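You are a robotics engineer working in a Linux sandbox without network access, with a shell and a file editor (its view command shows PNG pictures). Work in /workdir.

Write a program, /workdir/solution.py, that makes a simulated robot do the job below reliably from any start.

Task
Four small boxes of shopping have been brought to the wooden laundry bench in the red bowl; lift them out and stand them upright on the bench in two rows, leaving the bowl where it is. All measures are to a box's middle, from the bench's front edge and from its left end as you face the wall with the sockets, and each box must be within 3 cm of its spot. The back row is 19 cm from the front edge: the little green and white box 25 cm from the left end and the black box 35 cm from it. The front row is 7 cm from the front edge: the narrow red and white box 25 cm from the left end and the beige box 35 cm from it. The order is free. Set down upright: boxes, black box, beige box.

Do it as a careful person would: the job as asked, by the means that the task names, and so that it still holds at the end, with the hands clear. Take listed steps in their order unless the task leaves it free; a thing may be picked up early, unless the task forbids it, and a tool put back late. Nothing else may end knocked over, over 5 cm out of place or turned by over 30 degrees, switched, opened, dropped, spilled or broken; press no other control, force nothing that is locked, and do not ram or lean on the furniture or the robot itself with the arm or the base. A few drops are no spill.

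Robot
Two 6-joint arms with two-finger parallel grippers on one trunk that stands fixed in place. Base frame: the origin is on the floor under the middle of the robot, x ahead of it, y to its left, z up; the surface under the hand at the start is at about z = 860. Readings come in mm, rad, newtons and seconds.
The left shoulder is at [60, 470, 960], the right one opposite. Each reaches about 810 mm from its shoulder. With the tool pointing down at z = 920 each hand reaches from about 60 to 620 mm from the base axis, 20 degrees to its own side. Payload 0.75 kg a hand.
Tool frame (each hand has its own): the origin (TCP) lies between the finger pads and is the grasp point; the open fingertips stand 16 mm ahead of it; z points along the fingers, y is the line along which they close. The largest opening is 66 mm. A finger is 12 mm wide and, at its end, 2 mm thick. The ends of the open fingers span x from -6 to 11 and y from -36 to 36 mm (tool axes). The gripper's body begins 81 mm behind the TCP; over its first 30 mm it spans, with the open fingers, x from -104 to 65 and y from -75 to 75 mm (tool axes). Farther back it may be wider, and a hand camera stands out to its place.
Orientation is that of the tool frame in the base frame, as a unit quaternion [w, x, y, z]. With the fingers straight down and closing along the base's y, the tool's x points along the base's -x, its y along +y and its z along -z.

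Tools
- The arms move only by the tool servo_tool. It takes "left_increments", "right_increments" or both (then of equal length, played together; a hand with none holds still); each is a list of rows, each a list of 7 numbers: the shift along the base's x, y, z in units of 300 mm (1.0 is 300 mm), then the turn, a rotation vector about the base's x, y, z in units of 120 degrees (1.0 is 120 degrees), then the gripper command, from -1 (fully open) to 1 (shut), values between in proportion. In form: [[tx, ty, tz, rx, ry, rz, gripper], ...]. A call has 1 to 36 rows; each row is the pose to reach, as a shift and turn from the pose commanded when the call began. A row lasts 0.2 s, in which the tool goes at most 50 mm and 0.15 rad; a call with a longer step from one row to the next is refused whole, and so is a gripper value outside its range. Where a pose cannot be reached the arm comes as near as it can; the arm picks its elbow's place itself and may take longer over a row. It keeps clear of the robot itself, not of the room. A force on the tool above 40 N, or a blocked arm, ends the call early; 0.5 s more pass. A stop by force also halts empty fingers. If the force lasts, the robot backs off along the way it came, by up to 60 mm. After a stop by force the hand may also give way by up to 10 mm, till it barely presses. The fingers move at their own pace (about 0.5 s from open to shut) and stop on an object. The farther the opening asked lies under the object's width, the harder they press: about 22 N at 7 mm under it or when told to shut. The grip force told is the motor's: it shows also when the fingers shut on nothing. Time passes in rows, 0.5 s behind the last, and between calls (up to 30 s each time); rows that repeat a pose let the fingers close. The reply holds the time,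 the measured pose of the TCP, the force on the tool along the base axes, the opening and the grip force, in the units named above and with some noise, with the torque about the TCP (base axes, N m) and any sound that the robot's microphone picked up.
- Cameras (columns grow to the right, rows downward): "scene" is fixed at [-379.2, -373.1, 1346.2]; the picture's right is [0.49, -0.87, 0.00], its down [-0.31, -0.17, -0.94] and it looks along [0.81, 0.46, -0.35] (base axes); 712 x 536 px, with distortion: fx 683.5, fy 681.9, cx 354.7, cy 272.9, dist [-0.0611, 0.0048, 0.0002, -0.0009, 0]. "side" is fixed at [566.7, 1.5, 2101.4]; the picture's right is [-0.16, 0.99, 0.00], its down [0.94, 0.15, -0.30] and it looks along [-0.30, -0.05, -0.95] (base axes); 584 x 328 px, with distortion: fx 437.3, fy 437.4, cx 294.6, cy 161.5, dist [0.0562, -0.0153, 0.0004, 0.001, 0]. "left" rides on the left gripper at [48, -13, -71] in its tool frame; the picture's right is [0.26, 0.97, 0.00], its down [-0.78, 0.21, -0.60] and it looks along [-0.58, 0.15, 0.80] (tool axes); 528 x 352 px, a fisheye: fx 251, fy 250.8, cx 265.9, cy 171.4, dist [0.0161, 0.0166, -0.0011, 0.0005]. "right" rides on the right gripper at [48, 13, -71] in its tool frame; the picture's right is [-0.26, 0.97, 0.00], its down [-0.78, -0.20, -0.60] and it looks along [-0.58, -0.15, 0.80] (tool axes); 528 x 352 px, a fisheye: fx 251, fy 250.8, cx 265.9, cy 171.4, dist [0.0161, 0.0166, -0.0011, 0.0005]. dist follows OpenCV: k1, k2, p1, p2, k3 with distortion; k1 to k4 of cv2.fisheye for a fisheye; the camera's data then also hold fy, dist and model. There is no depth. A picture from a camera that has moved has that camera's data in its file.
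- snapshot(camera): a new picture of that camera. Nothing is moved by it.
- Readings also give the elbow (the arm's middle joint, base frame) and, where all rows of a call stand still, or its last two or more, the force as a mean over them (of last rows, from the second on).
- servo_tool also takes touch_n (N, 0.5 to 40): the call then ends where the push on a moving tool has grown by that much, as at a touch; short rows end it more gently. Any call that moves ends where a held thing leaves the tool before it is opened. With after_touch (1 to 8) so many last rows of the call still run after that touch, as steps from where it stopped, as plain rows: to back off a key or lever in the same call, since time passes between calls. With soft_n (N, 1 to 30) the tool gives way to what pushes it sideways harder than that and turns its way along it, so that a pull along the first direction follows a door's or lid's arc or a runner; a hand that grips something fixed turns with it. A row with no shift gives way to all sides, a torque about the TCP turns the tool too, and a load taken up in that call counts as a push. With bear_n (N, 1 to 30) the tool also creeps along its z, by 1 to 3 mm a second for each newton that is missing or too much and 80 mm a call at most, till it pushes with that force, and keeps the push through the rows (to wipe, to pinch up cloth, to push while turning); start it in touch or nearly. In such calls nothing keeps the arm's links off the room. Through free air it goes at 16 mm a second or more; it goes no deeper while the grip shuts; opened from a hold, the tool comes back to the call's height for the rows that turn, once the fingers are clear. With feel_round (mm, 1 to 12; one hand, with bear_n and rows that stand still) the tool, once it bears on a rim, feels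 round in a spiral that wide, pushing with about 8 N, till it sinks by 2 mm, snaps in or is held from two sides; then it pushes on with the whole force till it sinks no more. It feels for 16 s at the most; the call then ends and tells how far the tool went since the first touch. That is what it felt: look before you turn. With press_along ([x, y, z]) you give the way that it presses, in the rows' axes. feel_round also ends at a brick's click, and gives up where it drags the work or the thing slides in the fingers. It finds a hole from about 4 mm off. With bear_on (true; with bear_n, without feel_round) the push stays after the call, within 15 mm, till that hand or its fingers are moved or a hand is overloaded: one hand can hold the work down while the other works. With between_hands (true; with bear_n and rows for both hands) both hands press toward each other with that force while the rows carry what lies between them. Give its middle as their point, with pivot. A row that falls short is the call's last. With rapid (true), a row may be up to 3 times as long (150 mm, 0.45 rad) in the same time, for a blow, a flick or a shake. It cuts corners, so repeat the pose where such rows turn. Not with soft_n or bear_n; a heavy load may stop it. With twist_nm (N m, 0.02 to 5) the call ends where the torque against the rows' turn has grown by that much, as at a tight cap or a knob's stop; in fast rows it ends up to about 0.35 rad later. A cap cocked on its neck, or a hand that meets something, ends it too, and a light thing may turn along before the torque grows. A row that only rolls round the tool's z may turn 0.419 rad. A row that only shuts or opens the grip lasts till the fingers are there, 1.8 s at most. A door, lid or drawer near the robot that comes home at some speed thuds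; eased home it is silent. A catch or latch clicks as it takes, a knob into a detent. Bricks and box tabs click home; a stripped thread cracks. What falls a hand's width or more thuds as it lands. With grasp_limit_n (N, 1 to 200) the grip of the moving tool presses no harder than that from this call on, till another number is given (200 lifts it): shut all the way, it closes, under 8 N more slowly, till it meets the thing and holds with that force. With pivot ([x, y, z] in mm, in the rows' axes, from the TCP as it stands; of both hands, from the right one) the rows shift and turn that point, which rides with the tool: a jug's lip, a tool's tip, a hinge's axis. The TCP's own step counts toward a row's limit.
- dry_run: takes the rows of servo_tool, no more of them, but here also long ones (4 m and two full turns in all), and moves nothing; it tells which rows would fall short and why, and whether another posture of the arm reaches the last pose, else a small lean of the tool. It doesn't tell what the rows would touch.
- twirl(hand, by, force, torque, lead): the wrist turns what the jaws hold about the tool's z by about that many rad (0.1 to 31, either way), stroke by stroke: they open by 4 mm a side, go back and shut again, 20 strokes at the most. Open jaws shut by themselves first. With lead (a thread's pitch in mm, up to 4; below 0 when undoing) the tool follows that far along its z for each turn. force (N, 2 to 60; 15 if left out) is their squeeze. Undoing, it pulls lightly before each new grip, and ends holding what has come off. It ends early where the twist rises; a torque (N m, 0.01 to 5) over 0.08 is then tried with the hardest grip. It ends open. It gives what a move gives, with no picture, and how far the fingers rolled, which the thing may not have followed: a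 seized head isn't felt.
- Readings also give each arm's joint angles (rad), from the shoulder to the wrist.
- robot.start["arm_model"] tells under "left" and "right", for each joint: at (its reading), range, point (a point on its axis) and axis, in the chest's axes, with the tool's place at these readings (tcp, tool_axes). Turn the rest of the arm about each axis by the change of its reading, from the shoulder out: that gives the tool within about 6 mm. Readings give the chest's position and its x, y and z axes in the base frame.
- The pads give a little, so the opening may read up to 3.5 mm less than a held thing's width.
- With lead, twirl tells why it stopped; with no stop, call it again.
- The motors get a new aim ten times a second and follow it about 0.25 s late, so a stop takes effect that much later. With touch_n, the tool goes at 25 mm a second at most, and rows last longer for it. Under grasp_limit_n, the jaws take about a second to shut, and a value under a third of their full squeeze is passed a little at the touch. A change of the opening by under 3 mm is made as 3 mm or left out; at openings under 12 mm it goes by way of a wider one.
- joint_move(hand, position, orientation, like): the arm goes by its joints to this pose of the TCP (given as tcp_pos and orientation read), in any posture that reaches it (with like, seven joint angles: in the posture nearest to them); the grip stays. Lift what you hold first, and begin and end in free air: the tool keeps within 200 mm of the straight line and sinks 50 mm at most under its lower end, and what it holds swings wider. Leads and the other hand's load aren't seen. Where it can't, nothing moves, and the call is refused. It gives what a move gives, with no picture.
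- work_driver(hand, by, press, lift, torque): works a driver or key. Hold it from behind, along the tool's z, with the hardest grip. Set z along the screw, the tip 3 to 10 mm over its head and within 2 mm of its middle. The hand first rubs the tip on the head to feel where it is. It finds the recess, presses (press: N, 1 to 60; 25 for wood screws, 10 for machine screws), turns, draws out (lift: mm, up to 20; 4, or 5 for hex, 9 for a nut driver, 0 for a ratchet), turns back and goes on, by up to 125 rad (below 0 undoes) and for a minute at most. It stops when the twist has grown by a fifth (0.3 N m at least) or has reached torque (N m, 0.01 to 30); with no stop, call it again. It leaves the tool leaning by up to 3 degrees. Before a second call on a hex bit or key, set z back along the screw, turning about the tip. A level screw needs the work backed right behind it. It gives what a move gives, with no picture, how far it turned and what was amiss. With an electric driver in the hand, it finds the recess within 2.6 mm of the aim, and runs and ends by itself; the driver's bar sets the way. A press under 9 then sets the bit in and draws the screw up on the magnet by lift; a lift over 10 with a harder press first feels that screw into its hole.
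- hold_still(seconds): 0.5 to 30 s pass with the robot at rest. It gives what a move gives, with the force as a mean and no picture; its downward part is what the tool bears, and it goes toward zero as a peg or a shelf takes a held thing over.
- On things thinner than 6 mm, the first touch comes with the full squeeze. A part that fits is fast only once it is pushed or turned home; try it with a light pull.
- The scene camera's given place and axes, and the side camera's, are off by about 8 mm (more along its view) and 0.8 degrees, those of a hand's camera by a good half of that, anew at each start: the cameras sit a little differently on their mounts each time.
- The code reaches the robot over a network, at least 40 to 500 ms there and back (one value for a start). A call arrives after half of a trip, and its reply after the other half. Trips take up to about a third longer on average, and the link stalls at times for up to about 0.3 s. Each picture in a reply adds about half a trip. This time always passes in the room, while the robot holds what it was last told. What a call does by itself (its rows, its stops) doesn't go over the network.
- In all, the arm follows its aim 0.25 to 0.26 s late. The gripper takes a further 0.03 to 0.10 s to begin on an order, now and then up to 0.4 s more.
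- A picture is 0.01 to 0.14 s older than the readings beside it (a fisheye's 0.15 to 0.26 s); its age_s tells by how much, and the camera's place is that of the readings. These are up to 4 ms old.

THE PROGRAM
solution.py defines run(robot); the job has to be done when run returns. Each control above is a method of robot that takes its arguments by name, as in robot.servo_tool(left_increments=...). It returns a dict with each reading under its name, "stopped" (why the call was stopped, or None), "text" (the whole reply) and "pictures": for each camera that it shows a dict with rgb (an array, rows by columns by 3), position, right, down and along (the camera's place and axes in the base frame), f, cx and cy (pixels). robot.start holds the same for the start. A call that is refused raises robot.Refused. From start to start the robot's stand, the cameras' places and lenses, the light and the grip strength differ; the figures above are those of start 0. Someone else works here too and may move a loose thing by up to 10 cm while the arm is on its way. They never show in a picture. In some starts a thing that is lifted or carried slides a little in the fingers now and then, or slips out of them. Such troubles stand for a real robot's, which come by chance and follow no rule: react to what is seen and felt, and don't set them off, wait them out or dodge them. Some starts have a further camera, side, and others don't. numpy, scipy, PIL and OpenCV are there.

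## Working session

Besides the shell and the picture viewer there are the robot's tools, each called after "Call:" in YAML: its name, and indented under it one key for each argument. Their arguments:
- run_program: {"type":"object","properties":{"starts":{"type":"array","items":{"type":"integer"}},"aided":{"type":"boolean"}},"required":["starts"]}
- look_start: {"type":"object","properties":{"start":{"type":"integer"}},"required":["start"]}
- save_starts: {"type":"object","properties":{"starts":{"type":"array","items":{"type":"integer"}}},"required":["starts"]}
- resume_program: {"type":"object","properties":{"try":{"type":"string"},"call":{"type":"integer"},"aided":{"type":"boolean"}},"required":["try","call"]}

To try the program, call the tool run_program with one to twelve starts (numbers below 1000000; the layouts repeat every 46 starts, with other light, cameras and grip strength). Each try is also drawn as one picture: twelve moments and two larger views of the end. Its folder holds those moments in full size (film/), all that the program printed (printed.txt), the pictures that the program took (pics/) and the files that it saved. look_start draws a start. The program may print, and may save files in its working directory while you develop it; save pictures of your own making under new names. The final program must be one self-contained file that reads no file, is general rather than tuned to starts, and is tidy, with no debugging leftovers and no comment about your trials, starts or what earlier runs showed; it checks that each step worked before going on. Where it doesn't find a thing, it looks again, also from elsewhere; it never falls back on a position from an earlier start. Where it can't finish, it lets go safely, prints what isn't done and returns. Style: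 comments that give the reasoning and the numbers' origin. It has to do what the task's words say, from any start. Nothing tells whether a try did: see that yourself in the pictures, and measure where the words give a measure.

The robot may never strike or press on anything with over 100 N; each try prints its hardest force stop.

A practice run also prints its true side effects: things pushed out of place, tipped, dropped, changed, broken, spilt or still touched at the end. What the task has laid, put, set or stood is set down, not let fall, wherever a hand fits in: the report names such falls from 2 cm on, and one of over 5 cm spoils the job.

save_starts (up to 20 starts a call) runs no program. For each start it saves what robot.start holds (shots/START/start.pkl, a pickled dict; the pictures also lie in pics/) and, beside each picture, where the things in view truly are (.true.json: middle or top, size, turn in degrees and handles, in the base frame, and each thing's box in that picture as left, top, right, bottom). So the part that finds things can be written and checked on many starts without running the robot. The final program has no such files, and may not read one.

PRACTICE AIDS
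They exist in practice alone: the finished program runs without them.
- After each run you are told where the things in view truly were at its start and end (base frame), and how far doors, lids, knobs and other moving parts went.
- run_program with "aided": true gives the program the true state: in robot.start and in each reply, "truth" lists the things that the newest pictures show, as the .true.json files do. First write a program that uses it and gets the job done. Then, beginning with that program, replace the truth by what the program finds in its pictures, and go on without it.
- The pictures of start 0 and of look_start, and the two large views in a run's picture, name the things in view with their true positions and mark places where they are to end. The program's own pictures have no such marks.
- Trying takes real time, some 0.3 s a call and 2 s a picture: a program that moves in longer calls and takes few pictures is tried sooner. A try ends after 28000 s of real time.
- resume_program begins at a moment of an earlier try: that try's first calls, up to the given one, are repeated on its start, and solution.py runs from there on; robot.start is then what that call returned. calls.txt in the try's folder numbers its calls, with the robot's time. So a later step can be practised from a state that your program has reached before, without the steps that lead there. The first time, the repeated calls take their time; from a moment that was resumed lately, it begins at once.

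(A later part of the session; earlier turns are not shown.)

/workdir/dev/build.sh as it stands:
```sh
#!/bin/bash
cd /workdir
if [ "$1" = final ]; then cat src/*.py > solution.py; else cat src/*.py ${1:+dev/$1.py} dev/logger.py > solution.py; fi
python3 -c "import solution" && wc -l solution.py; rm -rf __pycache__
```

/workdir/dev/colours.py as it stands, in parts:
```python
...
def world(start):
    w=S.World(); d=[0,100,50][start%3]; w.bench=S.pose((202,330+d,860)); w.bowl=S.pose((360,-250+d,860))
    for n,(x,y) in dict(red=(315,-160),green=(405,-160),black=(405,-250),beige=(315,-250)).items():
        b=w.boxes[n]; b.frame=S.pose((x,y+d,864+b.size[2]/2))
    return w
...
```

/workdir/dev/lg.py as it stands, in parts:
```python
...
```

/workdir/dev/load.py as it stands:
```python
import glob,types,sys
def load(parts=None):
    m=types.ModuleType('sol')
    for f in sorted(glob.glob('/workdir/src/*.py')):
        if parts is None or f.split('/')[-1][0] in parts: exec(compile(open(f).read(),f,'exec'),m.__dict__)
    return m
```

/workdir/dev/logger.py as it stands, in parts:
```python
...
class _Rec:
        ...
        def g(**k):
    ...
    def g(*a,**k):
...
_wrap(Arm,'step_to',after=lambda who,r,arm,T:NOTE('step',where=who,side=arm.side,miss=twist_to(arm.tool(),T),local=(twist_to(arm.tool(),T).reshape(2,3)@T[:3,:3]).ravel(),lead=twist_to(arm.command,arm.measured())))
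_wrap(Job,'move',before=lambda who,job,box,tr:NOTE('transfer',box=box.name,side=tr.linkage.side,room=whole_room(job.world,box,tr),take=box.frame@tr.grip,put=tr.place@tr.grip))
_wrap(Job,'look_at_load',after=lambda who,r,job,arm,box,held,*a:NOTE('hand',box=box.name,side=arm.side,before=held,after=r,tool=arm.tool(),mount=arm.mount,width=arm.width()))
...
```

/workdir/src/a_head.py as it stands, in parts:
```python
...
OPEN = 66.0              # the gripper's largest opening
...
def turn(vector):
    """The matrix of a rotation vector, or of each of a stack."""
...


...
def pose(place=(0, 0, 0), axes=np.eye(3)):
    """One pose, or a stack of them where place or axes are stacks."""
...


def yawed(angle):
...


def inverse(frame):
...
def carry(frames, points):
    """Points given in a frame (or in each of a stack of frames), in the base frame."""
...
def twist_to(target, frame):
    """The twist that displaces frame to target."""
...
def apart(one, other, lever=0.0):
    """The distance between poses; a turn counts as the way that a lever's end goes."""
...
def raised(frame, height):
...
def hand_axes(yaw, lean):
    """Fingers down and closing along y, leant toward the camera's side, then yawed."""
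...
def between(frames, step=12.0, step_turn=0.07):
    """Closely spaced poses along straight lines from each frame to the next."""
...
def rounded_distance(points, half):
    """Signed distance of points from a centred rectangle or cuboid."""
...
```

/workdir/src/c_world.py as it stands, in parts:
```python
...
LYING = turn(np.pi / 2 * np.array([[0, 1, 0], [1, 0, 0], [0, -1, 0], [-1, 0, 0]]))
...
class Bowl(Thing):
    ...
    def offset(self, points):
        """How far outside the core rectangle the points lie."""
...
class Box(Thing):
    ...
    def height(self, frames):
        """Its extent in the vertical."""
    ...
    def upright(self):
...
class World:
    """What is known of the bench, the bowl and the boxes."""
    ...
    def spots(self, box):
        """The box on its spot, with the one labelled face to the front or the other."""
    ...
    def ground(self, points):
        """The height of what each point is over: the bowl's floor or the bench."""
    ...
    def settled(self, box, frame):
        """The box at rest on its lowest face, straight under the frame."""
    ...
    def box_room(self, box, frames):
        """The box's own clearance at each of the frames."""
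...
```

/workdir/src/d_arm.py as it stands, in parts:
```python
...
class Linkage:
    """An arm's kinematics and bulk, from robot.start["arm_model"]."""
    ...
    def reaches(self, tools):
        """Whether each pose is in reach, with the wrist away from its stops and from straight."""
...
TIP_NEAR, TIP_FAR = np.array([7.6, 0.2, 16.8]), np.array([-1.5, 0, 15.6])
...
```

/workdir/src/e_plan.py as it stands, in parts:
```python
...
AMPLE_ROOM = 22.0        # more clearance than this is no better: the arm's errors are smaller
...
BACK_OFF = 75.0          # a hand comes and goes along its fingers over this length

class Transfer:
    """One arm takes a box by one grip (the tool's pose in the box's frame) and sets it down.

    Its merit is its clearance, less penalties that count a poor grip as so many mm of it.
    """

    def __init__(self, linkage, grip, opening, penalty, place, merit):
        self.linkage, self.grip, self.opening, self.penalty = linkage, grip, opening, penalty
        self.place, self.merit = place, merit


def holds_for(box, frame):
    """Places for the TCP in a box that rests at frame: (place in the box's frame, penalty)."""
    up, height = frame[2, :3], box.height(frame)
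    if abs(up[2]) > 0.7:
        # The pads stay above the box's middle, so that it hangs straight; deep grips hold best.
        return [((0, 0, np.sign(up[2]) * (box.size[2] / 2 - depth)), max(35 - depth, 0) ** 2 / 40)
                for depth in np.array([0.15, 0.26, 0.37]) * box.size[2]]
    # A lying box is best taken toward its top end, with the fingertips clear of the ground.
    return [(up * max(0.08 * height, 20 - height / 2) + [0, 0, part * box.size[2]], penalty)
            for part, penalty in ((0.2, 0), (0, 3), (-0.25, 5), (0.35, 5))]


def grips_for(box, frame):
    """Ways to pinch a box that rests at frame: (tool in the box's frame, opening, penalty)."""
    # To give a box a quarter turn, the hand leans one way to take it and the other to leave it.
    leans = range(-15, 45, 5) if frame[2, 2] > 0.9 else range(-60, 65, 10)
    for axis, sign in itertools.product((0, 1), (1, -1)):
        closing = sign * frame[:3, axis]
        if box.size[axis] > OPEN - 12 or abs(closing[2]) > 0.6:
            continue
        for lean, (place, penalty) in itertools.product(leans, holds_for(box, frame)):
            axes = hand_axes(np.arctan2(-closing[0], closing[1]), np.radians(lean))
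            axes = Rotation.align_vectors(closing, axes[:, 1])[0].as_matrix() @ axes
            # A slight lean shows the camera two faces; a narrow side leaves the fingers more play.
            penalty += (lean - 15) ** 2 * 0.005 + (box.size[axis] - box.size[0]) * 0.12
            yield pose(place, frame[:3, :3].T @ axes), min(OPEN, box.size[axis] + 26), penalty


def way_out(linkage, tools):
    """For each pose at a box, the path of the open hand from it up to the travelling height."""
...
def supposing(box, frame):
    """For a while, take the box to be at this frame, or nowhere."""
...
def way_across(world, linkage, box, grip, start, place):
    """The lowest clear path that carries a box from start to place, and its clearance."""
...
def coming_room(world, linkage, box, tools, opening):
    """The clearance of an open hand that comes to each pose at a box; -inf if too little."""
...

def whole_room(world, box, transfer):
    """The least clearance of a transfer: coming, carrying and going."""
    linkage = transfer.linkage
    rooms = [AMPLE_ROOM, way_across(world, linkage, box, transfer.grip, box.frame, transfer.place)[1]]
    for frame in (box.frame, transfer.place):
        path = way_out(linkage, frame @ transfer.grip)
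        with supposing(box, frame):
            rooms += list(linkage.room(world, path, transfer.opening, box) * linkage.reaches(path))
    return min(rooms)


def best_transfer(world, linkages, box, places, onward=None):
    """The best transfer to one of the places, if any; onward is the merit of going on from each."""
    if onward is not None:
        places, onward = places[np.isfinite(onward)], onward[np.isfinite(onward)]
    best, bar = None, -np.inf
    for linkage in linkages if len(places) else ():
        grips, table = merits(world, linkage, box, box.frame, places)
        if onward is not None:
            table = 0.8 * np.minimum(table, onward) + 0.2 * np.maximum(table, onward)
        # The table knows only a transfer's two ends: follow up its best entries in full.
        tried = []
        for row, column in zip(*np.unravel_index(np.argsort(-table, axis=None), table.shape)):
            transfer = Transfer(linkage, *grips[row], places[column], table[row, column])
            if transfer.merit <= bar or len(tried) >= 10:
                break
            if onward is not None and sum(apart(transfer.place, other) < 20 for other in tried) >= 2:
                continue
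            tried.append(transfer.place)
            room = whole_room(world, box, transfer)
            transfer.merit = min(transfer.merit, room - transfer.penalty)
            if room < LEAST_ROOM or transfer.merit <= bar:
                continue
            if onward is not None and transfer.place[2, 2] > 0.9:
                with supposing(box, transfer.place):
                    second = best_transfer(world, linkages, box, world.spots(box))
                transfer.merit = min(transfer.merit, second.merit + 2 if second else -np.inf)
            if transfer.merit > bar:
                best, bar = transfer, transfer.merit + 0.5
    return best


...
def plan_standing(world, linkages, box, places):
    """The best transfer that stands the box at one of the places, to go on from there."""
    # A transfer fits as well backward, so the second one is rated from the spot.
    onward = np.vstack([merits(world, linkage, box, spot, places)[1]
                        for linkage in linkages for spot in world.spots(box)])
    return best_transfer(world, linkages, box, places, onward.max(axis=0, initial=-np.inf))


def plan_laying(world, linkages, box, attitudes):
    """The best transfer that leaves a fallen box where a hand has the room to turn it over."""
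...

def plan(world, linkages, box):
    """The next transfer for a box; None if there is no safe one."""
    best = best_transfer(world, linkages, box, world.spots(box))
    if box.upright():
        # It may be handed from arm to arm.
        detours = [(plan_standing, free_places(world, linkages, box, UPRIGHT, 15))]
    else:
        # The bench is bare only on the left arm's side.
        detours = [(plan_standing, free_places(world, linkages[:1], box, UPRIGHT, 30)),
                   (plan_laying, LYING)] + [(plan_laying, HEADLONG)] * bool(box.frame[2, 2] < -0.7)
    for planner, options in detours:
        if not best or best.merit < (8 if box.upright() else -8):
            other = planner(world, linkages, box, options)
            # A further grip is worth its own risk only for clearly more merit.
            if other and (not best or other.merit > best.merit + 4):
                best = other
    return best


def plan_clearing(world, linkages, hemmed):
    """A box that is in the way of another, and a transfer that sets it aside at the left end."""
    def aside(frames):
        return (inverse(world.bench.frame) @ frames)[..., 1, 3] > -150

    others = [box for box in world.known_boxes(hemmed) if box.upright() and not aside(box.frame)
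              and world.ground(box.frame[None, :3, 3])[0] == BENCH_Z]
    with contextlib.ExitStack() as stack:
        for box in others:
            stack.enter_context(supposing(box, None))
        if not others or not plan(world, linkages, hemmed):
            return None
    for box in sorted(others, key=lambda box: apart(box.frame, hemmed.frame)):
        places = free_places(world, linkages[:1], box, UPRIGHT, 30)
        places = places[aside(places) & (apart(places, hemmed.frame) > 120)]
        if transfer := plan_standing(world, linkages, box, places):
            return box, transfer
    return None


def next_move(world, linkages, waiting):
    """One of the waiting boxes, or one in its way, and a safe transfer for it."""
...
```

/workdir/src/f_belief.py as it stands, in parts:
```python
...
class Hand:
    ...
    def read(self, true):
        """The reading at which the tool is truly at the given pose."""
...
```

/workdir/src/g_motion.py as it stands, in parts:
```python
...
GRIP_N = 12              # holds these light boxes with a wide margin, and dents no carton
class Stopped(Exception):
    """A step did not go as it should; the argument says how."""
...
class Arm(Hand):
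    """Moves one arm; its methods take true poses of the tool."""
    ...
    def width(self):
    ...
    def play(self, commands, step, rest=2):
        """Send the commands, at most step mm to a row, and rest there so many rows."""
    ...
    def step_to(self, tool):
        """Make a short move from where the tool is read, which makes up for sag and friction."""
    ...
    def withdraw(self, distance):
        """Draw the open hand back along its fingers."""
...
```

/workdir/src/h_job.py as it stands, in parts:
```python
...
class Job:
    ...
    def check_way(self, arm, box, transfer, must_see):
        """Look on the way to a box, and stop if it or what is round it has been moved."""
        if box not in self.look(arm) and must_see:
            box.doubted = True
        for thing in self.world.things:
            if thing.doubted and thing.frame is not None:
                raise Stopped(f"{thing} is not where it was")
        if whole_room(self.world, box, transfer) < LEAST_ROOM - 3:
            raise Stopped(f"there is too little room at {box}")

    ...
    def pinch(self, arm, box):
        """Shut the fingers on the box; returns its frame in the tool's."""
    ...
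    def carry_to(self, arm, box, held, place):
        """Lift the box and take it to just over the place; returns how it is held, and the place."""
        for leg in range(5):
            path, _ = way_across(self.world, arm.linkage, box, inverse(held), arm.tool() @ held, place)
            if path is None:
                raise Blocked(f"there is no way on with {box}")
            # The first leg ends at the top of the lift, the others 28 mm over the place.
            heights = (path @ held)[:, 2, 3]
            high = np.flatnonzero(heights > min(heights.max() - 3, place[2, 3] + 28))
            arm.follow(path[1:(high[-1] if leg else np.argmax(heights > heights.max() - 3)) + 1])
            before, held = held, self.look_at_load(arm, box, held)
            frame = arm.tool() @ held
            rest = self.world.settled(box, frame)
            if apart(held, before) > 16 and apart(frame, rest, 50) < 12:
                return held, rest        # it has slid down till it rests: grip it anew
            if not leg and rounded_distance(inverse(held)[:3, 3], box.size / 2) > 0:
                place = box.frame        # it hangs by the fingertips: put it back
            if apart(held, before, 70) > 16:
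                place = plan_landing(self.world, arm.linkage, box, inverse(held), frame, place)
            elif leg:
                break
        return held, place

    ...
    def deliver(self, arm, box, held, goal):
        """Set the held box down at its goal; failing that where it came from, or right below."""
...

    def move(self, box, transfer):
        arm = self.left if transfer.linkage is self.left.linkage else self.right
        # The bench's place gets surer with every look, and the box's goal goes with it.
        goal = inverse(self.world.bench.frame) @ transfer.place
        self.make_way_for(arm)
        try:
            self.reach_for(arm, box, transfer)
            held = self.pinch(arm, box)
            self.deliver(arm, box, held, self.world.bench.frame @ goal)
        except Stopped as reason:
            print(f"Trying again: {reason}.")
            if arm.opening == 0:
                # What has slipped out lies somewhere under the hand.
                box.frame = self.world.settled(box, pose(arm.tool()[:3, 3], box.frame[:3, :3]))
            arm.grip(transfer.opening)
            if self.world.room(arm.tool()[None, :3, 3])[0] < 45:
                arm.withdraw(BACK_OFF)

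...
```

View /workdir/runs/015_start49/film.png

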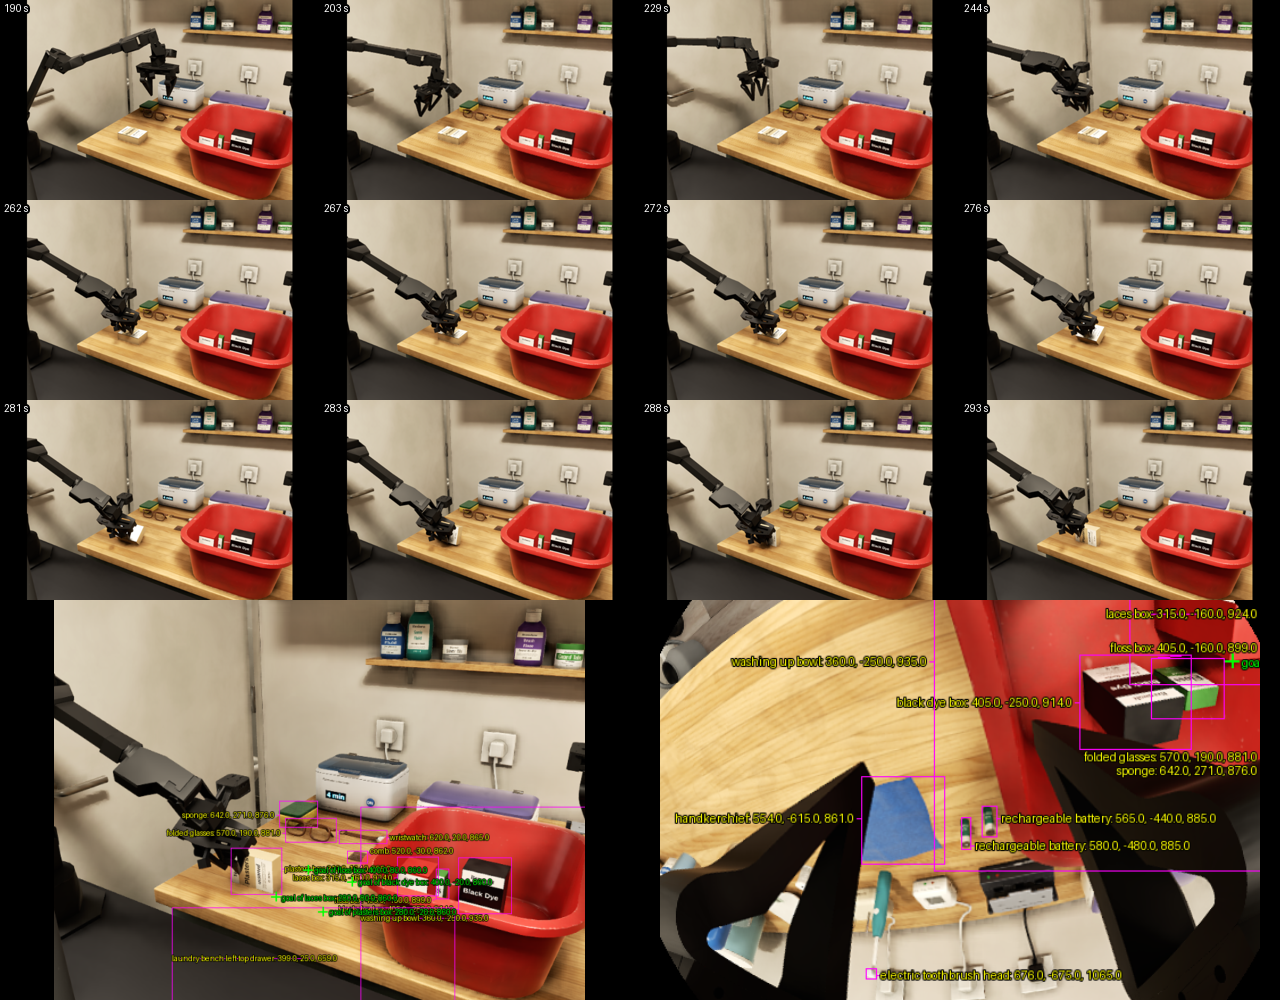

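```bash
cd /workdir; python3 - <<'EOF'
import re
def sub(path, old, new, count=1):
    s=open(path).read(); assert s.count(old)>=1, (path, old); 
    if count==1: assert s.count(old)==1, (path, old, s.count(old))
    open(path,'w').write(s.replace(old,new))
P='src/e_plan.py'
s=open(P).read()
# move Transfer below its helpers and give it its room
a=s.index('class Transfer:'); b=s.index('def holds_for')
s=s[:a]+s[b:]
a=s.index('def whole_room'); b=s.index('def best_transfer')
s=s[:a]+'''class Transfer:
    """One arm takes a box by one grip (the tool's pose in the box's frame) and sets it down.

    Its merit is its clearance, less penalties that count a poor grip as so many mm of it.
    """

    def __init__(self, linkage, grip, opening, penalty, place, merit=0.0):
        self.linkage, self.grip, self.opening, self.penalty = linkage, grip, opening, penalty
        self.place, self.merit = place, merit

    def room(self, world, box):
        """The least clearance in coming, carrying and going."""
        linkage = self.linkage
        rooms = [AMPLE_ROOM, way_across(world, linkage, box, self.grip, box.frame, self.place)[1]]
        for frame in (box.frame, self.place):
            path = way_out(linkage, frame @ self.grip)
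            with supposing(box, frame):
                rooms += list(linkage.room(world, path, self.opening, box) * linkage.reaches(path))
        return min(rooms)


class Tipping(Transfer):
    """Rolls up a box that lies on a labelled face, where it may be too wide for the fingers.

    Pressed just inside an upper edge and drawn outward, a box turns over the edge below.
    Friction holds that edge while the inset is under about half the box's thickness.
    """
    INSET, HOVER = 6.0, 8.0      # the grip is a pose so far over the place to be pressed

    def __init__(self, linkage, box, outward, lean):
        up = np.array([np.sign(box.frame[2, 0]), 0, 0])
        edge = (outward - up) * box.size / 2
        spins = np.multiply.outer(np.radians(range(0, 91, 10)), np.cross(up, outward))
        self.rolls = pose(edge, turn(spins)) @ pose(-edge)
        self.pressed = (outward + up) * box.size / 2 - self.INSET * outward
        # The hand leans outward, out of the rising box's way, with both fingertips along the edge.
        x, y, _ = box.frame[:3, :3] @ -outward
        axes = box.frame[:3, :3].T @ hand_axes(np.arctan2(y, x), np.radians(lean))
        grip = pose(self.pressed + self.HOVER * up - axes @ TIP_NEAR, axes)
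        # On its side the box has yet to be turned once, on its head twice.
        penalty = 6 * (1 + outward[2]) + (lean - 30) ** 2 * 0.02
        super().__init__(linkage, grip, 30, penalty, box.frame @ self.rolls[-1])

    def shifts(self, box):
        """How the hand moves, from where it begins to press."""
        places = carry(box.frame @ self.rolls, self.pressed[None])[:, 0]
        return pose(places - places[0])

    def room(self, world, box):
        frames, tools = box.frame @ self.rolls, self.shifts(box) @ box.frame @ self.grip
        load = world.box_room(box, frames)
        back, left, _ = carry(inverse(world.bench.frame), frames[-1:, :3, 3])[0]
        if load.min() < min(load[0], 2) - 3 or min(back, -left) < 20:
            return -np.inf           # it would meet something, or come to the bench's brink
        rooms = []
        for frame, tool in zip(frames[::3], tools[::3]):
            with supposing(box, frame):
                rooms.append(coming_room(world, self.linkage, box, tool[None], self.opening)[0])
        return min(rooms)


'''+s[b:]
open(P,'w').write(s)
sub(P,'room = whole_room(world, box, transfer)','room = transfer.room(world, box)')
sub(P,'''                transfer.merit = min(transfer.merit, second.merit + 2 if second else -np.inf)''',
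'''                transfer.merit = min(transfer.merit, second.merit + 2 if second else dead_end(box))''')
sub(P,'''def best_transfer(world''','''def dead_end(box):
    """The merit of standing a box where it cannot go on as yet: that helps only a fallen one."""
    return -np.inf if box.upright() else -5.0


def best_transfer(world''')
sub(P,'onward.max(axis=0, initial=-np.inf))\n\n\ndef plan_laying','onward.max(axis=0, initial=dead_end(box)))\n\n\ndef plan_laying')
sub(P,'''def plan(world, linkages, box):''','''def plan_tipping(world, linkages, box):
    """The best way to roll a flat box onto one of its narrow faces, if any."""
    tippings = []
    for linkage, axis, sign, lean in itertools.product(linkages, np.eye(3)[1:], (1, -1), (20, 30, 40)):
        tipping = Tipping(linkage, box, sign * axis, lean)
        tipping.merit = tipping.room(world, box) - tipping.penalty
        tippings += [tipping] * bool(np.isfinite(tipping.merit))
    return max(tippings, key=lambda tipping: tipping.merit, default=None)


def plan(world, linkages, box):''')
sub(P,'''                best = other
    return best
''','''                best = other
    if not best and abs(box.frame[2, 0]) > 0.9:
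        return plan_tipping(world, linkages, box)
    return best
''')
J='src/h_job.py'
sub(J,'whole_room(self.world, box, transfer)','transfer.room(self.world, box)')
sub(J,'''            if not leg and rounded_distance(inverse(held)[:3, 3], box.size / 2) > 0:
                place = box.frame        # it hangs by the fingertips: put it back
''','''            if not leg and rounded_distance(inverse(held)[:3, 3], box.size / 2) > 0:
                # It hangs by the fingertips: put it back, and as it hangs if it will stay up so.
                place = box.frame
                if min(frame[2, 2], place[2, 2]) > 0.96:
                    over = (box.height(frame) - box.height(place)) / 2
                    return held, raised(pose(place[:3, 3], frame[:3, :3]), over)
''')
sub(J,'''    def move(self, box, transfer):''','''    def tip_up(self, arm, box, tipping):
        """Press on the flat box and roll it up; the fingertips are just over it."""
        for _ in range(3):
            if apart(arm.tool(), box.frame @ tipping.grip) > 2.5:
                arm.step_to(box.frame @ tipping.grip)
                self.check_way(arm, box, tipping, must_see=False)
        box.doubted, box.set_down = True, False      # till it is seen how it has come to rest
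        arm.step_to(raised(box.frame @ tipping.grip, -tipping.HOVER - 2))
        # The soft arm presses with about 1 N for each mm that it is sent too deep.
        arm.play(tipping.shifts(box) @ raised(arm.command, -7), 4)
        box.frame = tipping.place
        arm.withdraw(BACK_OFF)

    def move(self, box, transfer):''')
sub(J,'''            held = self.pinch(arm, box)
            self.deliver(arm, box, held, self.world.bench.frame @ goal)
''','''            if isinstance(transfer, Tipping):
                self.tip_up(arm, box, transfer)
            else:
                self.deliver(arm, box, self.pinch(arm, box), self.world.bench.frame @ goal)
''')
sub('dev/logger.py','whole_room(job.world,box,tr)','tr.room(job.world,box)')
EOF
grep -n whole_room -r src dev/*.py | head; cat dev/fullplan.py; cat dev/exp1.py; cat dev/dropper.py
```

```text
dev/fullplan.py:31:        x,tr=m; o+=f" {x.name[:2]}{tr.linkage.side[0]}{S.whole_room(w,x,tr):.0f}{'^' if tr.place[2,2]>.9 else '_'}"; x.frame=tr.place
dev/lyingplan.py:28:        o+=f" | {tr.linkage.side[0]} r{S.whole_room(w,b,tr):.0f} m{tr.merit:.0f} {desc(b.frame@tr.grip)[-10:]}>{desc(tr.place@tr.grip)} {time.time()-t:.0f}s"
dev/plantest.py:22:            print('  ',n,tr.linkage.side,'room %.1f'%S.whole_room(w,b,tr),'merit %.0f'%tr.merit,desc(b.frame@tr.grip),'->',desc(tr.place@tr.grip),'depth %.0f'%(b.size[2]/2-tr.grip[2,3]),'%.1fs'%(time.time()-t))
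"""Planning-only run-through after a random fall: fullplan.py SEED N [bowl|bench]"""
import sys,pickle,time
sys.path.insert(0,'/workdir/dev')
from load import *
import numpy as np
S=load('abcde')
np.set_printoptions(precision=0,suppress=True,linewidth=200)
st=pickle.load(open('shots/0/start.pkl','rb'))
L=[S.Linkage(h,st) for h in('left','right')]
names=['black','red','green','beige']
for trial in range(int(sys.argv[1]),int(sys.argv[2])):
    rng=np.random.default_rng(trial); inb=trial%2==0
    d=rng.choice([0,50,100]); k=rng.integers(4)
    w=S.World(); w.bench.frame=S.pose((201,330+d,860)); w.bowl.frame=S.pose((360,-250+d,860)); B={b.name:b for b in w.boxes}
    for n,(x,y) in dict(red=(315,-160),green=(405,-160),black=(405,-250),beige=(315,-250)).items():
        b=B[n]; b.frame=S.pose((x,y+d,864+b.size[2]/2)) if names.index(n)>=k else w.spots(b)[0]
    b=B[names[k]]; home=b.frame[:3,3].copy()
    while True:
        att=[*S.LYING,S.HEADLONG[0],np.eye(3)][rng.choice(6,p=[.16,.16,.16,.16,.06,.3])]
        if b.name in('black','beige') and abs(att[2,0])>.5: continue
        xy=home[:2]+rng.normal(0,35 if abs(att[2,2])<.5 else 18,2) if inb else (rng.uniform(240,450),rng.uniform(-100,130)+d)
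        b.frame=w.settled(b,S.pose((*xy,0),S.yawed(rng.uniform(-4,4))@att)); off=w.bowl.offset(b.frame[None,:3,3])[0]
        if w.box_room(b,b.frame[None])[0]>0 and (off<45 if inb else off>80): break
    o=f"{trial} d{d} {b.name} {b.frame[:2,3]} up{b.frame[2,:3]} top {np.degrees(np.arctan2(b.frame[1,2],b.frame[0,2])):.0f} {'bowl' if inb else 'bench'} gap {w.box_room(b,b.frame[None])[0]:.0f}:"
    t=time.time()
    for j in range(14):
        waiting=[x for x in w.boxes if not(x.upright() and S.apart(x.frame,w.spots(x)[0])<1)]
        if not waiting or (b not in waiting and not any(w.ground(x.frame[None,:3,3])[0]==860 for x in waiting) and 'beige' in [x.name for x in waiting]): o+=' DONE'; break
        m=S.next_move(w,L,waiting)
        if not m: o+=' NONE'; break
        x,tr=m; o+=f" {x.name[:2]}{tr.linkage.side[0]}{S.whole_room(w,x,tr):.0f}{'^' if tr.place[2,2]>.9 else '_'}"; x.frame=tr.place
    print(o,'%.0fs'%(time.time()-t),flush=True)


# ---- development: lay one box flat on the bare end of the bench
def run(robot):
    job=Job(robot); w=job.world; job.find_bench(); job.find_bowl(); job.find_boxes()
    L=[a.linkage for a in job.arms]; B={b.name:b for b in w.boxes}
    d=w.bowl.frame[1,3]+250
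    box=B['black' if d>75 else 'beige']
    job.move(box,plan_standing(w,L,box,free_places(w,L,box,UPRIGHT,30)))
    job.find_boxes()
    target=w.bench.frame@pose((140,-230,50),yawed(np.array([np.pi/2,-np.pi/2])))
    job.move(box,best_transfer(w,L[:1],box,target))
    job.find_boxes()
    arm=job.left; c=box.frame[:3,3].copy()
    arm.opening=2
    T=pose(c+[0,-60,45],hand_axes(np.pi/2*0,0.1))
    arm.travel(raised(T,80)); arm.follow(between([arm.tool(),T])[1:]); arm.step_to(T)
    arm.follow(between([arm.tool(),pose([0,85,0])@T],5)[1:],5)
    arm.opening=OPEN
    arm.travel(raised(T,120)); arm.view()


# ---- development: let boxes go on the way, to practise the recovery
_rng=np.random.default_rng(); _play=Arm.play; _DROPS=[0]
def _drop_play(self,commands,step,rest=2):
    if self.opening==0 and len(commands)>6 and _DROPS[0]<MAXDROPS and _rng.random()<DROPP:
        rows=between([self.command,*commands],20,0.12)[1:36]; k=int(_rng.integers(1,len(rows))); part=rows[:k+2]
        if part[k-1][2,3]>MINZ:
            _DROPS[0]+=1
            tw=twist_to(part,self.command)/np.repeat([300,np.radians(120)],3); g=np.ones(len(part)); g[k-1:]=1-2*min(OPEN,self.width()+8)/OPEN
            self.reading=self.robot.servo_tool(**{self.side+'_increments':np.c_[tw,g].tolist()},grasp_limit_n=GRIP_N); self.command=part[-1]
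            raise Stopped(f'test drop at {part[k-1][:3,3].round()}')
    return _play(self,commands,step,rest)
Arm.play=_drop_play
MAXDROPS,DROPP,MINZ=4,0.45,1020
```

```bash
cd /workdir; export OMP_NUM_THREADS=1; sed -i 's/S.whole_room(w,\([a-z]\),tr)/tr.room(w,\1)/' dev/fullplan.py dev/lyingplan.py dev/plantest.py
cat > dev/flatplan.py <<'EOF'
"""Planning-only run-through after black or beige has fallen flat: flatplan.py A B"""
import sys,pickle,time
sys.path.insert(0,'/workdir/dev')
from load import *
import numpy as np
S=load('abcde')
np.set_printoptions(precision=0,suppress=True,linewidth=200)
st=pickle.load(open('shots/0/start.pkl','rb'))
L=[S.Linkage(h,st) for h in('left','right')]
names=['black','red','green','beige']
for trial in range(int(sys.argv[1]),int(sys.argv[2])):
    rng=np.random.default_rng(trial); inb=trial%3==0
    d=rng.choice([0,50,100]); k=rng.choice([0,3])
    w=S.World(); w.bench.frame=S.pose((201,330+d,860)); w.bowl.frame=S.pose((360,-250+d,860)); B={b.name:b for b in w.boxes}
    for n,(x,y) in dict(red=(315,-160),green=(405,-160),black=(405,-250),beige=(315,-250)).items():
        b=B[n]; b.frame=S.pose((x,y+d,864+b.size[2]/2)) if names.index(n)>=k else w.spots(b)[0]
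    b=B[names[k]]; home=b.frame[:3,3].copy()
    while True:
        att=S.LYING[rng.choice([0,2])]
        xy=home[:2]+rng.normal(0,35,2) if inb else (rng.uniform(240,450),rng.uniform(-100,130)+d)
        b.frame=w.settled(b,S.pose((*xy,0),S.yawed(rng.uniform(-4,4))@att)); off=w.bowl.offset(b.frame[None,:3,3])[0]
        if w.box_room(b,b.frame[None])[0]>0 and (off<45 if inb else off>80): break
    o=f"{trial} d{d} {b.name} {b.frame[:2,3]} top {np.degrees(np.arctan2(b.frame[1,2],b.frame[0,2])):.0f} {'bowl' if inb else 'bench'} gap {w.box_room(b,b.frame[None])[0]:.0f}:"
    t=time.time()
    for j in range(14):
        waiting=[x for x in w.boxes if not(x.upright() and S.apart(x.frame,w.spots(x)[0])<1)]
        if not waiting or (b not in waiting and not any(w.ground(x.frame[None,:3,3])[0]==860 for x in waiting) and 'beige' in [x.name for x in waiting]): o+=' DONE'; break
        m=S.next_move(w,L,waiting)
        if not m: o+=' NONE'; break
        x,tr=m; o+=f" {'T' if isinstance(tr,S.Tipping) else ''}{x.name[:2]}{tr.linkage.side[0]}{tr.room(w,x):.0f}{'^' if tr.place[2,2]>.9 else 'v' if tr.place[2,2]<-.9 else '_'}"; x.frame=tr.place
    print(o,'%.0fs'%(time.time()-t),flush=True)
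EOF
(timeout 560 python3 dev/flatplan.py 0 24 > /tmp/f1.txt 2>&1 &  timeout 560 python3 dev/flatplan.py 24 48 > /tmp/f2.txt 2>&1; wait); cat /tmp/f1.txt /tmp/f2.txt
```

```text
0 d100 beige [ 337. -146.] top -36 bowl gap 54: NONE 11s
24 d50 black [ 420. -247.] top 99 bowl gap 15: rer14^ grr16^ grl22^ ber15^ NONE 105s
25 d50 black [285.  35.] top -48 bench gap 44: Tbll22_ bll21_ bll22^ DONE 20s
26 d100 black [254. 164.] top -36 bench gap 125: Tbll22_ bll22_ bll19^ DONE 20s
27 d0 beige [ 349. -288.] top -162 bowl gap 31: Tber9_ bll22^ ber18_ bel11^ bel19^ bll22^ DONE 32s
28 d50 beige [244. -16.] top -71 bench gap 9: rel22^ Tbel16^ bel22^ rel21^ DONE 49s
29 d100 black [349.  61.] top 10 bench gap 37: Tbll22_ bll19^ DONE 11s
30 d0 black [ 422. -246.] top -10 bowl gap 8: rer22^ grr22^ grl22^ ber16^ Tblr16^ blr18^ bll22^ DONE 93s
31 d50 beige [300.  20.] top -40 bench gap 6: bll22^ rel22^ Tbel22^ bel22^ bll22^ rel22^ DONE 67s
32 d100 black [319.  74.] top -94 bench gap 40: Tbll22^ bll22^ DONE 11s
```

```bash
cd /workdir; export OMP_NUM_THREADS=1; sed -i "s/; x.frame=tr.place$/; x.frame=tr.place\n        if len(sys.argv)>3: print(o,x.frame[:3,3],'%.0fs'%(time.time()-t),flush=True)/" dev/flatplan.py; (timeout 200 python3 dev/flatplan.py 1 2 v > /tmp/f1.txt 2>&1 &  timeout 200 python3 dev/flatplan.py 33 34 v > /tmp/f2.txt 2>&1; wait); cat /tmp/f1.txt /tmp/f2.txt; uptime
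```

```text
1 d50 beige [268.  43.] top -136 bench gap 3: bll22^ [306. 240. 910.] 67s
1 d50 beige [268.  43.] top -136 bench gap 3: bll22^ grl22^ [276. 330. 895.] 128s
1 d50 beige [268.  43.] top -136 bench gap 3: bll22^ grl22^ bll22^ [391.  30. 910.] 175s
33 d100 black [ 426. -149.] top 41 bowl gap 0: rer21^ [276. 110. 920.] 82s
33 d100 black [ 426. -149.] top 41 bowl gap 0: rer21^ rel22^ [271. 180. 920.] 100s
33 d100 black [ 426. -149.] top 41 bowl gap 0: rer21^ rel22^ grr10^ [321. 110. 895.] 145s
33 d100 black [ 426. -149.] top 41 bowl gap 0: rer21^ rel22^ grr10^ grl22^ [391. 180. 895.] 159s
33 d100 black [ 426. -149.] top 41 bowl gap 0: rer21^ rel22^ grr10^ grl22^ ber14^ [246.  95. 910.] 178s
33 d100 black [ 426. -149.] top 41 bowl gap 0: rer21^ rel22^ grr10^ grl22^ ber14^ bel20^ [271.  80. 910.] 189s
33 d100 black [ 426. -149.] top 41 bowl gap 0: rer21^ rel22^ grr10^ grl22^ ber14^ bel20^ NONE 198s
 16:57:34 up  6:00,  0 users,  load average: 2.10, 1.91, 1.22
```

```bash
cd /workdir; export OMP_NUM_THREADS=1; cat > dev/ed.py <<'EOF'
def sub(path, old, new):
    s=open(path).read(); assert s.count(old)==1, (path, old, s.count(old))
    open(path,'w').write(s.replace(old,new))
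EOF
python3 - <<'EOF'
import sys; sys.path.insert(0,'dev')
from ed import sub
P='src/e_plan.py'
sub(P,'''def dead_end(box):
    """The merit of standing a box where it cannot go on as yet: that helps only a fallen one."""
    return -np.inf if box.upright() else -5.0


''','')
sub(P,'second.merit + 2 if second else dead_end(box))','second.merit + 2 if second else -np.inf)')
sub(P,'if onward is not None and transfer.place[2, 2] > 0.9:','if onward is not None and box.upright():')
sub(P,'if onward is not None and sum(apart(transfer.place, other) < 20 for other in tried) >= 2:','if len(places) > 2 and sum(apart(transfer.place, other) < 20 for other in tried) >= 2:')
sub(P,'''    return best_transfer(world, linkages, box, places, onward.max(axis=0, initial=dead_end(box)))''',
'''    # A fallen box is worth standing up even while its spot is not free.
    onward = onward.max(axis=0, initial=-np.inf if box.upright() else 0)
    return best_transfer(world, linkages, box, places, onward)''')
sub(P,'''    if not best and abs(box.frame[2, 0]) > 0.9:
        return plan_tipping(world, linkages, box)
''','')
sub(P,'''    best = best_transfer(world, linkages, box, world.spots(box))
    if box.upright():''','''    if not any(grips_for(box, box.frame)):
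        return plan_tipping(world, linkages, box)
    best = best_transfer(world, linkages, box, world.spots(box))
    if box.upright():''')
sub(P,'if transfer := plan_standing(world, linkages, box, places):','if transfer := best_transfer(world, linkages, box, places):')
sub(P,'''    for linkage, axis, sign, lean in itertools.product(linkages, np.eye(3)[1:], (1, -1), (20, 30, 40)):
''','''    for linkage, axis, sign, lean in itertools.product(linkages, np.eye(3)[1:], (1, -1), range(0, 45, 10)):
''')
sub(P,'(lean - 30) ** 2 * 0.02','(lean - 30) ** 2 * 0.015')
sub(P,'''Rolls up a box that lies on a labelled face, where it may be too wide for the fingers.''','''Rolls up a box that lies on a labelled face, and is too wide there for the fingers.''')
EOF
(timeout 560 python3 dev/flatplan.py 0 24 > /tmp/f1.txt 2>&1 &  timeout 560 python3 dev/flatplan.py 24 48 > /tmp/f2.txt 2>&1; wait); cat /tmp/f1.txt /tmp/f2.txt
```

```text
0 d100 beige [ 337. -146.] top -36 bowl gap 54: Tber19_ bll22^ rel22^ ber9_ bel21^ bll22^ rel22^ DONE 40s
1 d50 beige [268.  43.] top -136 bench gap 3: rel22^ Tbel22_ bel11^ bel22^ rel22^ DONE 19s
2 d100 black [393.  43.] top 156 bench gap 11: Tbll7_ bll22^ DONE 1s
3 d100 black [ 420. -170.] top 174 bowl gap 12: rer21^ rel22^ grr12^ Tblr13_ grl22^ rel22^ blr9_ bll22^ ber22^ bel22^ grl16^ rel22^ DONE 159s
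4 d100 beige [268. 115.] top -3 bench gap 3: rel22^ Tbel22_ bel6^ bel22^ rel22^ DONE 20s
5 d100 beige [306.  34.] top 91 bench gap 6: bll22^ rel22^ Tbel22v bel17_ bel22^ bll22^ rel22^ DONE 21s
6 d50 beige [ 362. -177.] top -173 bowl gap 53: Tber17_ ber16^ bel8^ DONE 14s
7 d100 beige [294. 102.] top -178 bench gap 17: Tbel21v bel22v bel22_ bel22^ bel20^ DONE 19s
8 d100 black [307. 181.] top 170 bench gap 123: Tbll22_ bll22^ DONE 1s
9 d50 beige [ 299. -185.] top -168 bowl gap 20: Tber14^ ber15^ DONE 1s
10 d100 beige [272.  57.] top -10 bench gap 36: bll22^ rel22^ Tbel22_ bel22_ bel22^ bel22^ bll22^ rel22^ DONE 27s
11 d0 black [371. -15.] top -175 bench gap 62: Tbll22_ bll22^ DONE 1s
12 d50 black [ 401. -221.] top -160 bowl gap 12: rer14^ grr16^ grl22^ ber19^ Tblr17_ bel20^ blr14^ bll7^ bel20^ DONE 76s
13 d100 beige [257. 101.] top -34 bench gap 5: rel22^ Tbel22_ bel22_ bel22^ bel22^ rel22^ DONE 27s
14 d0 beige [303.   6.] top -0 bench gap 12: Tbel9^ bel16^ DONE 1s
15 d100 beige [ 297. -132.] top 109 bowl gap 25: Tber18_ bll22^ grl22^ rel22^ ber18_ bel22^ bel22^ bll22^ grl22^ grl22^ rel22^ DONE 75s
16 d50 beige [260.  30.] top -124 bench gap 14: rel22^ Tbel13^ bel22^ rel22^ DONE 11s
17 d100 beige [243.  58.] top 48 bench gap 27: rel22^ Tbel11v bel22v bel22_ bel22^ rel22^ DONE 28s
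24 d50 black [ 420. -247.] top 99 bowl gap 15: rer14^ grr16^ Tblr7v blr6v bll15_ bll22^ rel22^ grl22^ bll22^ ber15^ rel22^ grl22^ DONE 108s
25 d50 black [285.  35.] top -48 bench gap 44: Tbll22_ bll21_ bll22^ DONE 11s
26 d100 black [254. 164.] top -36 bench gap 125: Tbll22_ bll22_ bll19^ DONE 11s
27 d0 beige [ 349. -288.] top -162 bowl gap 31: Tber22_ bll22^ ber18_ bel10^ bel20^ bll22^ DONE 23s
28 d50 beige [244. -16.] top -71 bench gap 9: rel22^ Tbel16^ bel22^ rel22^ DONE 12s
29 d100 black [349.  61.] top 10 bench gap 37: Tbll22_ bll19^ DONE 1s
30 d0 black [ 422. -246.] top -10 bowl gap 8: rer22^ grr22^ grl22^ ber16^ Tblr16^ blr18^ bll22^ DONE 56s
31 d50 beige [300.  20.] top -40 bench gap 6: bll22^ rel22^ Tbel22^ bel22^ bll22^ rel22^ DONE 15s
32 d100 black [319.  74.] top -94 bench gap 40: Tbll22^ bll22^ DONE 2s
33 d100 black [ 426. -149.] top 41 bowl gap 0: rer21^ rel22^ grr10^ grl22^ ber14^ Tblr11^ blr7^ bll12^ bel20^ DONE 117s
34 d0 black [291.  50.] top -7 bench gap 126: Tbll22_ bll19^ DONE 1s
35 d0 black [240.   4.] top -173 bench gap 88: Tbll22_ bll22^ DONE 2s
36 d50 black [ 396. -208.] top 84 bowl gap 23: rer14^ grr16^ grl22^ ber15^ Tblr22_ bel20^ blr13_ bll10^ bll22^ bel20^ DONE 68s
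37 d0 beige [335. 126.] top -20 bench gap 0: Tbel22_ bel19_ bel22^ bel20^ DONE 13s
38 d0 black [391.  46.] top -162 bench gap 36: Tbll22_ bll22^ DONE 2s
39 d100 beige [ 321. -180.] top 36 bowl gap 30: Tber15_ bll22^ rel22^ ber9_ bel21^ bll22^ rel22^ DONE 39s
40 d50 beige [310.   6.] top -108 bench gap 7: bll22^ rel22^ Tbel15_ bel22_ bel16^ bll15^ bll22^ rel22^ DONE 28s
41 d50 beige [313.  68.] top -133 bench gap 5: rel22^ Tbel22_ bel10^ rel22^ DONE 11s
42 d0 beige [ 341. -217.] top -6 bowl gap 44: Tber22_ bll22^ ber18_ bel10^ bel20^ bll22^ DONE 25s
43 d50 beige [299.  14.] top -36 bench gap 7: bll20^ rel22^ Tbel22^ bel22^ bll22^ rel22^ DONE 12s
44 d100 black [325. 223.] top 25 bench gap 101: Tbll22^ bll22^ DONE 1s
```

```bash
cd /workdir; cat > dev/exp4.py <<'EOF'


# ---- development: the whole job from a resumed moment
_job_run=run
def run(robot):
    st=robot.start; st.setdefault('pictures',{})
    for s in ('left','right'): st['pictures'][s]=robot.snapshot(camera=s)['pictures'][s]
    _job_run(robot)
EOF
cat > dev/dropper2.py <<'EOF'


# ---- development: let the wide boxes go on the way, to practise the recovery
_rng=np.random.default_rng(); _play=Arm.play; _DROPS={'black':0,'beige':0}; _NOW=[None]; _move=Job.move
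def _note_move(self,box,tr):
    _NOW[0]=box.name; print('move',box.name,type(tr).__name__,tr.linkage.side,'from',box.frame[:3,3].round(),'up',box.frame[2,:3].round(2),'to',tr.place[:3,3].round(),'up',tr.place[2,:3].round(1),'merit %.0f'%tr.merit,'t',self.left.reading['time'] if tr.linkage.side=='left' else self.right.reading['time'])
    return _move(self,box,tr)
Job.move=_note_move
def _drop_play(self,commands,step,rest=2):
    if self.opening==0 and len(commands)>6 and _DROPS.get(_NOW[0],9)<1 and _rng.random()<0.6:
        rows=between([self.command,*commands],20,0.12)[1:36]; k=int(_rng.integers(1,len(rows))); part=rows[:k+2]
        if part[k-1][2,3]>1040:
            _DROPS[_NOW[0]]+=1
            tw=twist_to(part,self.command)/np.repeat([300,np.radians(120)],3); g=np.ones(len(part)); g[k-1:]=1-2*min(OPEN,self.width()+8)/OPEN
            tw[k-1:,3:]+=np.minimum(np.arange(1,len(part)-k+2),2)[:,None]*0.0
            self.reading=self.robot.servo_tool(**{self.side+'_increments':np.c_[tw,g].tolist()},grasp_limit_n=GRIP_N); self.command=part[-1]
            raise Stopped(f'test drop at {part[k-1][:3,3].round()}')
    return _play(self,commands,step,rest)
Arm.play=_drop_play
EOF
python3 - <<'EOF'
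s=open('/workdir/dev/dropper2.py').read()
a=s.index('def _note_move'); b=s.index('def _drop_play')
open('/workdir/dev/exp4.py','a').write("_NOW=[None]; _move=Job.move\n"+s[a:b])
EOF
dev/build.sh exp4
```

```text
1725 solution.py
```

Call:
resume_program:
  try: "013_start51"
  call: 73
  aided: true

```text
start 51: the program ran to its end; ended at 1636 s after 537 calls; force stops 11, the hardest at 47 N; side effects: none; picture: runs/016_start51/film.png
truly, at the start (base frame, mm): laces box middle [315.0, -110.0, 924.0], turned -90.0 degrees; laundry bench top [441.0, -520.0, 860.0], turned -90.0 degrees; floss box middle [405.0, -110.0, 899.0], turned -90.0 degrees; black dye box middle [405.0, -200.0, 914.0], turned -90.0 degrees; plasters box middle [315.0, -200.0, 914.0], turned -90.0 degrees; washing up bowl middle [360.0, -200.0, 935.0], turned 0.0 degrees; mouth guard middle [530.0, -170.0, 865.0], turned -90.0 degrees; comb middle [520.0, 20.0, 862.0], turned -90.0 degrees; folded glasses middle [570.0, 240.0, 881.0], turned -90.0 degrees; wristwatch middle [620.0, 70.0, 865.0], turned -90.0 degrees; laundry bench left top drawer middle [399.0, 75.0, 659.0], slid to 0.0 (shut 0.0, open 390.0); rechargeable battery middle [580.0, -430.0, 885.0], turned -90.0 degrees
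truly, at the end (base frame, mm): laces box middle [272.0, 127.0, 920.0], turned -90.0 degrees; laundry bench top [441.0, -520.0, 860.0], turned -90.0 degrees; floss box middle [390.0, 127.0, 895.0], turned -90.0 degrees; black dye box middle [391.0, 25.0, 910.0], turned -90.0 degrees; plasters box middle [273.0, 34.0, 910.0], turned 91.0 degrees; washing up bowl middle [360.0, -200.0, 935.0], turned 0.0 degrees; rechargeable battery middle [565.0, -390.0, 885.0], turned -90.0 degrees; comb middle [520.0, 20.0, 862.0], turned -90.0 degrees; rechargeable battery middle [580.0, -430.0, 885.0], turned -90.0 degrees; rechargeable battery middle [580.0, -350.0, 885.0], turned -90.0 degrees; handkerchief middle [554.0, -565.0, 861.0], its own corners [[469.0, -476.0, 862.0], [465.0, -639.0, 862.0], [629.0, -649.0, 861.0], [634.0, -484.0, 862.0]], 100% lying open; folded glasses middle [570.0, 240.0, 881.0], turned -90.0 degrees; wristwatch middle [620.0, 70.0, 865.0], turned -90.0 degrees; mouth guard middle [530.0, -170.0, 865.0], turned -90.0 degrees; electric toothbrush head middle [676.0, -625.0, 1065.0], turned to -0.0 degrees (shut 0.0, open 360.0); toothbrush middle [620.0, -192.0, 869.0], turned -180.0 degrees
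truly, parts that move: laundry bench left top drawer slides from 0 (shut) to 390 (open) mm: 0 at the start, 0 to 0 on the way, 0 at the end; bathroom door handle turns from 0 (shut) to 40 (open) degrees: -0 at the start, -0 to -0 on the way, -0 at the end; door latch bolt slides from 0 (shut) to 9 (open) mm: -0 at the start, -0 to -0 on the way, -0 at the end; bathroom door turns from 0 (shut) to 100 (open) degrees: 92 at the start, 92 to 92 on the way, 92 at the end; ultrasonic cleaner start button slides from 0 (shut) to 3 (open) mm: -0 at the start, -0 to -0 on the way, -0 at the end; electric toothbrush head turns from 0 (shut) to 360 (open) degrees: -0 at the start, -0 to -0 on the way, -0 at the end; ultraviolet steriliser start button slides from 0 (shut) to 3 (open) mm: -0 at the start, -0 to -0 on the way, -0 at the end; battery charger contact lid turns from 0 (shut) to 160 (open) degrees: -0 at the start, -0 to -0 on the way, -0 at the end
  0.  0.] to [281. 195. 895.] up [-0. -1.  0.] merit 16 t 715.1
Trying again: the left arm was stopped in row 18 (left hand): the force on the tool passed its limit at 45 N (the readings are from after the stop); the commanded pose is now the measured one.
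move beige Tipping left from [332. 192. 875.] up [-1.  0. -0.] to [282. 192. 895.] up [-0. -1. -0.] merit 16 t 772.7
Trying again: the left arm was stopped in row 19 (left hand): the force on the tool passed its limit at 44 N (the readings are from after the stop); the commanded pose is now the measured one.
move beige Tipping left from [332. 189. 875.] up [-1.  0.  0.] to [282. 190. 895.] up [-0. -1.  0.] merit 16 t 829.5
Trying again: the left arm was stopped in row 18 (left hand): the force on the tool passed its limit at 42 N (the readings are from after the stop); the commanded pose is now the measured one.
move beige Tipping left from [333. 187. 875.] up [-1.  0. -0.] to [283. 188. 895.] up [-0. -1. -0.] merit 16 t 886.0
Trying again: the left arm was stopped in row 19 (left hand): the force on the tool passed its limit at 44 N (the readings are from after the stop); the commanded pose is now the measured one.
move beige Tipping left from [331. 185. 875.] up [-1.  0.  0.] to [281. 186. 895.] up [-0. -1.  0.] merit 16 t 942.8
move beige Transfer left from [297. 183. 896.] up [ 0.02 -1.    0.01] to [269.  29. 910.] up [0. 0. 1.] merit 1 t 997.3
move black Transfer right from [ 404. -198.  914.] up [0. 0. 1.] to [378.  75. 910.] up [0. 0. 1.] merit 19 t 281.5
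move black Transfer left from [378.  77. 910.] up [-0. -0.  1.] to [388.  31. 910.] up [0. 0. 1.] merit 21 t 1110.9
move red Transfer right from [ 313. -108.  924.] up [0. 0. 1.] to [267. 131. 920.] up [0. 0. 1.] merit 12 t 1175.3
move red Transfer left from [243. 121. 920.] up [0. 0. 1.] to [267. 131. 920.] up [0. 0. 1.] merit 22 t 1226.8
move black Transfer left from [388.  28. 910.] up [-0. -0.  1.] to [391. 272. 910.] up [0. 0. 1.] merit 22 t 1326.8
move green Transfer right from [ 403. -108.  899.] up [0. 0. 1.] to [392.  92. 895.] up [0. 0. 1.] merit 14 t 1288.4
move green Transfer left from [392.  94. 895.] up [-0. -0.  1.] to [387. 132. 895.] up [0. 0. 1.] merit 19 t 1434.1
move black Transfer left from [391. 271. 910.] up [-0. -0.  1.] to [387.  32. 910.] up [0. 0. 1.] merit 22 t 1537.3
move black Transfer left from [392. 272. 910.] up [-0. -0.  1.] to [387.  32. 910.] up [0. 0. 1.] merit 22 t 1578.0
All four boxes stand on their spots.
```

```bash
cd /workdir; export OMP_NUM_THREADS=1; head -8 runs/016_start51/printed.txt | cut -c1-220; cat dev/calls.py; grep -n "stopped" runs/016_start51/calls.txt | head -3 | cut -c1-200
```

```text
move beige Tipping left from [337. 212. 875.] up [-1.  0. -0.] to [287. 212. 895.] up [-0. -1. -0.] merit 16 t 296.9
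Trying again: the left arm was stopped in row 19 (left hand): the force on the tool passed its limit at 44 N (the readings are from after the stop); the commanded pose is now the measured one.
move beige Tipping left from [338. 209. 875.] up [-1.  0.  0.] to [288. 210. 895.] up [-0. -1.  0.] merit 16 t 367.4
Trying again: the left arm was stopped in row 19 (left hand): the force on the tool passed its limit at 44 N (the readings are from after the stop); the commanded pose is now the measured one.
move beige Tipping left from [340. 206. 875.] up [-1.  0.  0.] to [290. 207. 895.] up [-0. -1.  0.] merit 16 t 426.3
Trying again: the left arm was stopped in row 19 (left hand): the force on the tool passed its limit at 45 N (the readings are from after the stop); the commanded pose is now the measured one.
move beige Tipping left from [336. 204. 875.] up [-1.  0.  0.] to [286. 204. 895.] up [-0. -1.  0.] merit 16 t 485.4
Trying again: the left arm was stopped in row 18 (left hand): the force on the tool passed its limit at 47 N (the readings are from after the stop); the commanded pose is now the measured one.
import sys
sys.path.insert(0,'/workdir/dev')
from lg import *
a,b=int(sys.argv[2]),int(sys.argv[3]); call=-1
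for e in read(sys.argv[1]):
    if e[0]=='note': continue
    call+=1
    if not a<=call<=b: continue
    r=e[2]
    if e[0]=='snapshot': print(call,'snap',[(t['name'][:6],t['centre'],t['yaw'],t['tilt']) for t in r.get('truth') or [] if 'box' in t['name']]); continue
    h=[k for k in e[1] if 'incr' in k][0]; s=h.split('_')[0]; rows=np.array(e[1][h])
    print(call,s[0],'t',r['time'],'rows',len(rows),(rows[-1,:3]*300).round(),'g%.2f'%rows[-1,6],r[s+'_tcp_pos'],'w',r[s+'_width'],'gf',r[s+'_grasp_force'],'F',r[s+'_wrist_force'],r['stopped'] or '',[l for l in r['text'].split('\n') if not l.startswith(('left_','right_','time','chest'))])
```

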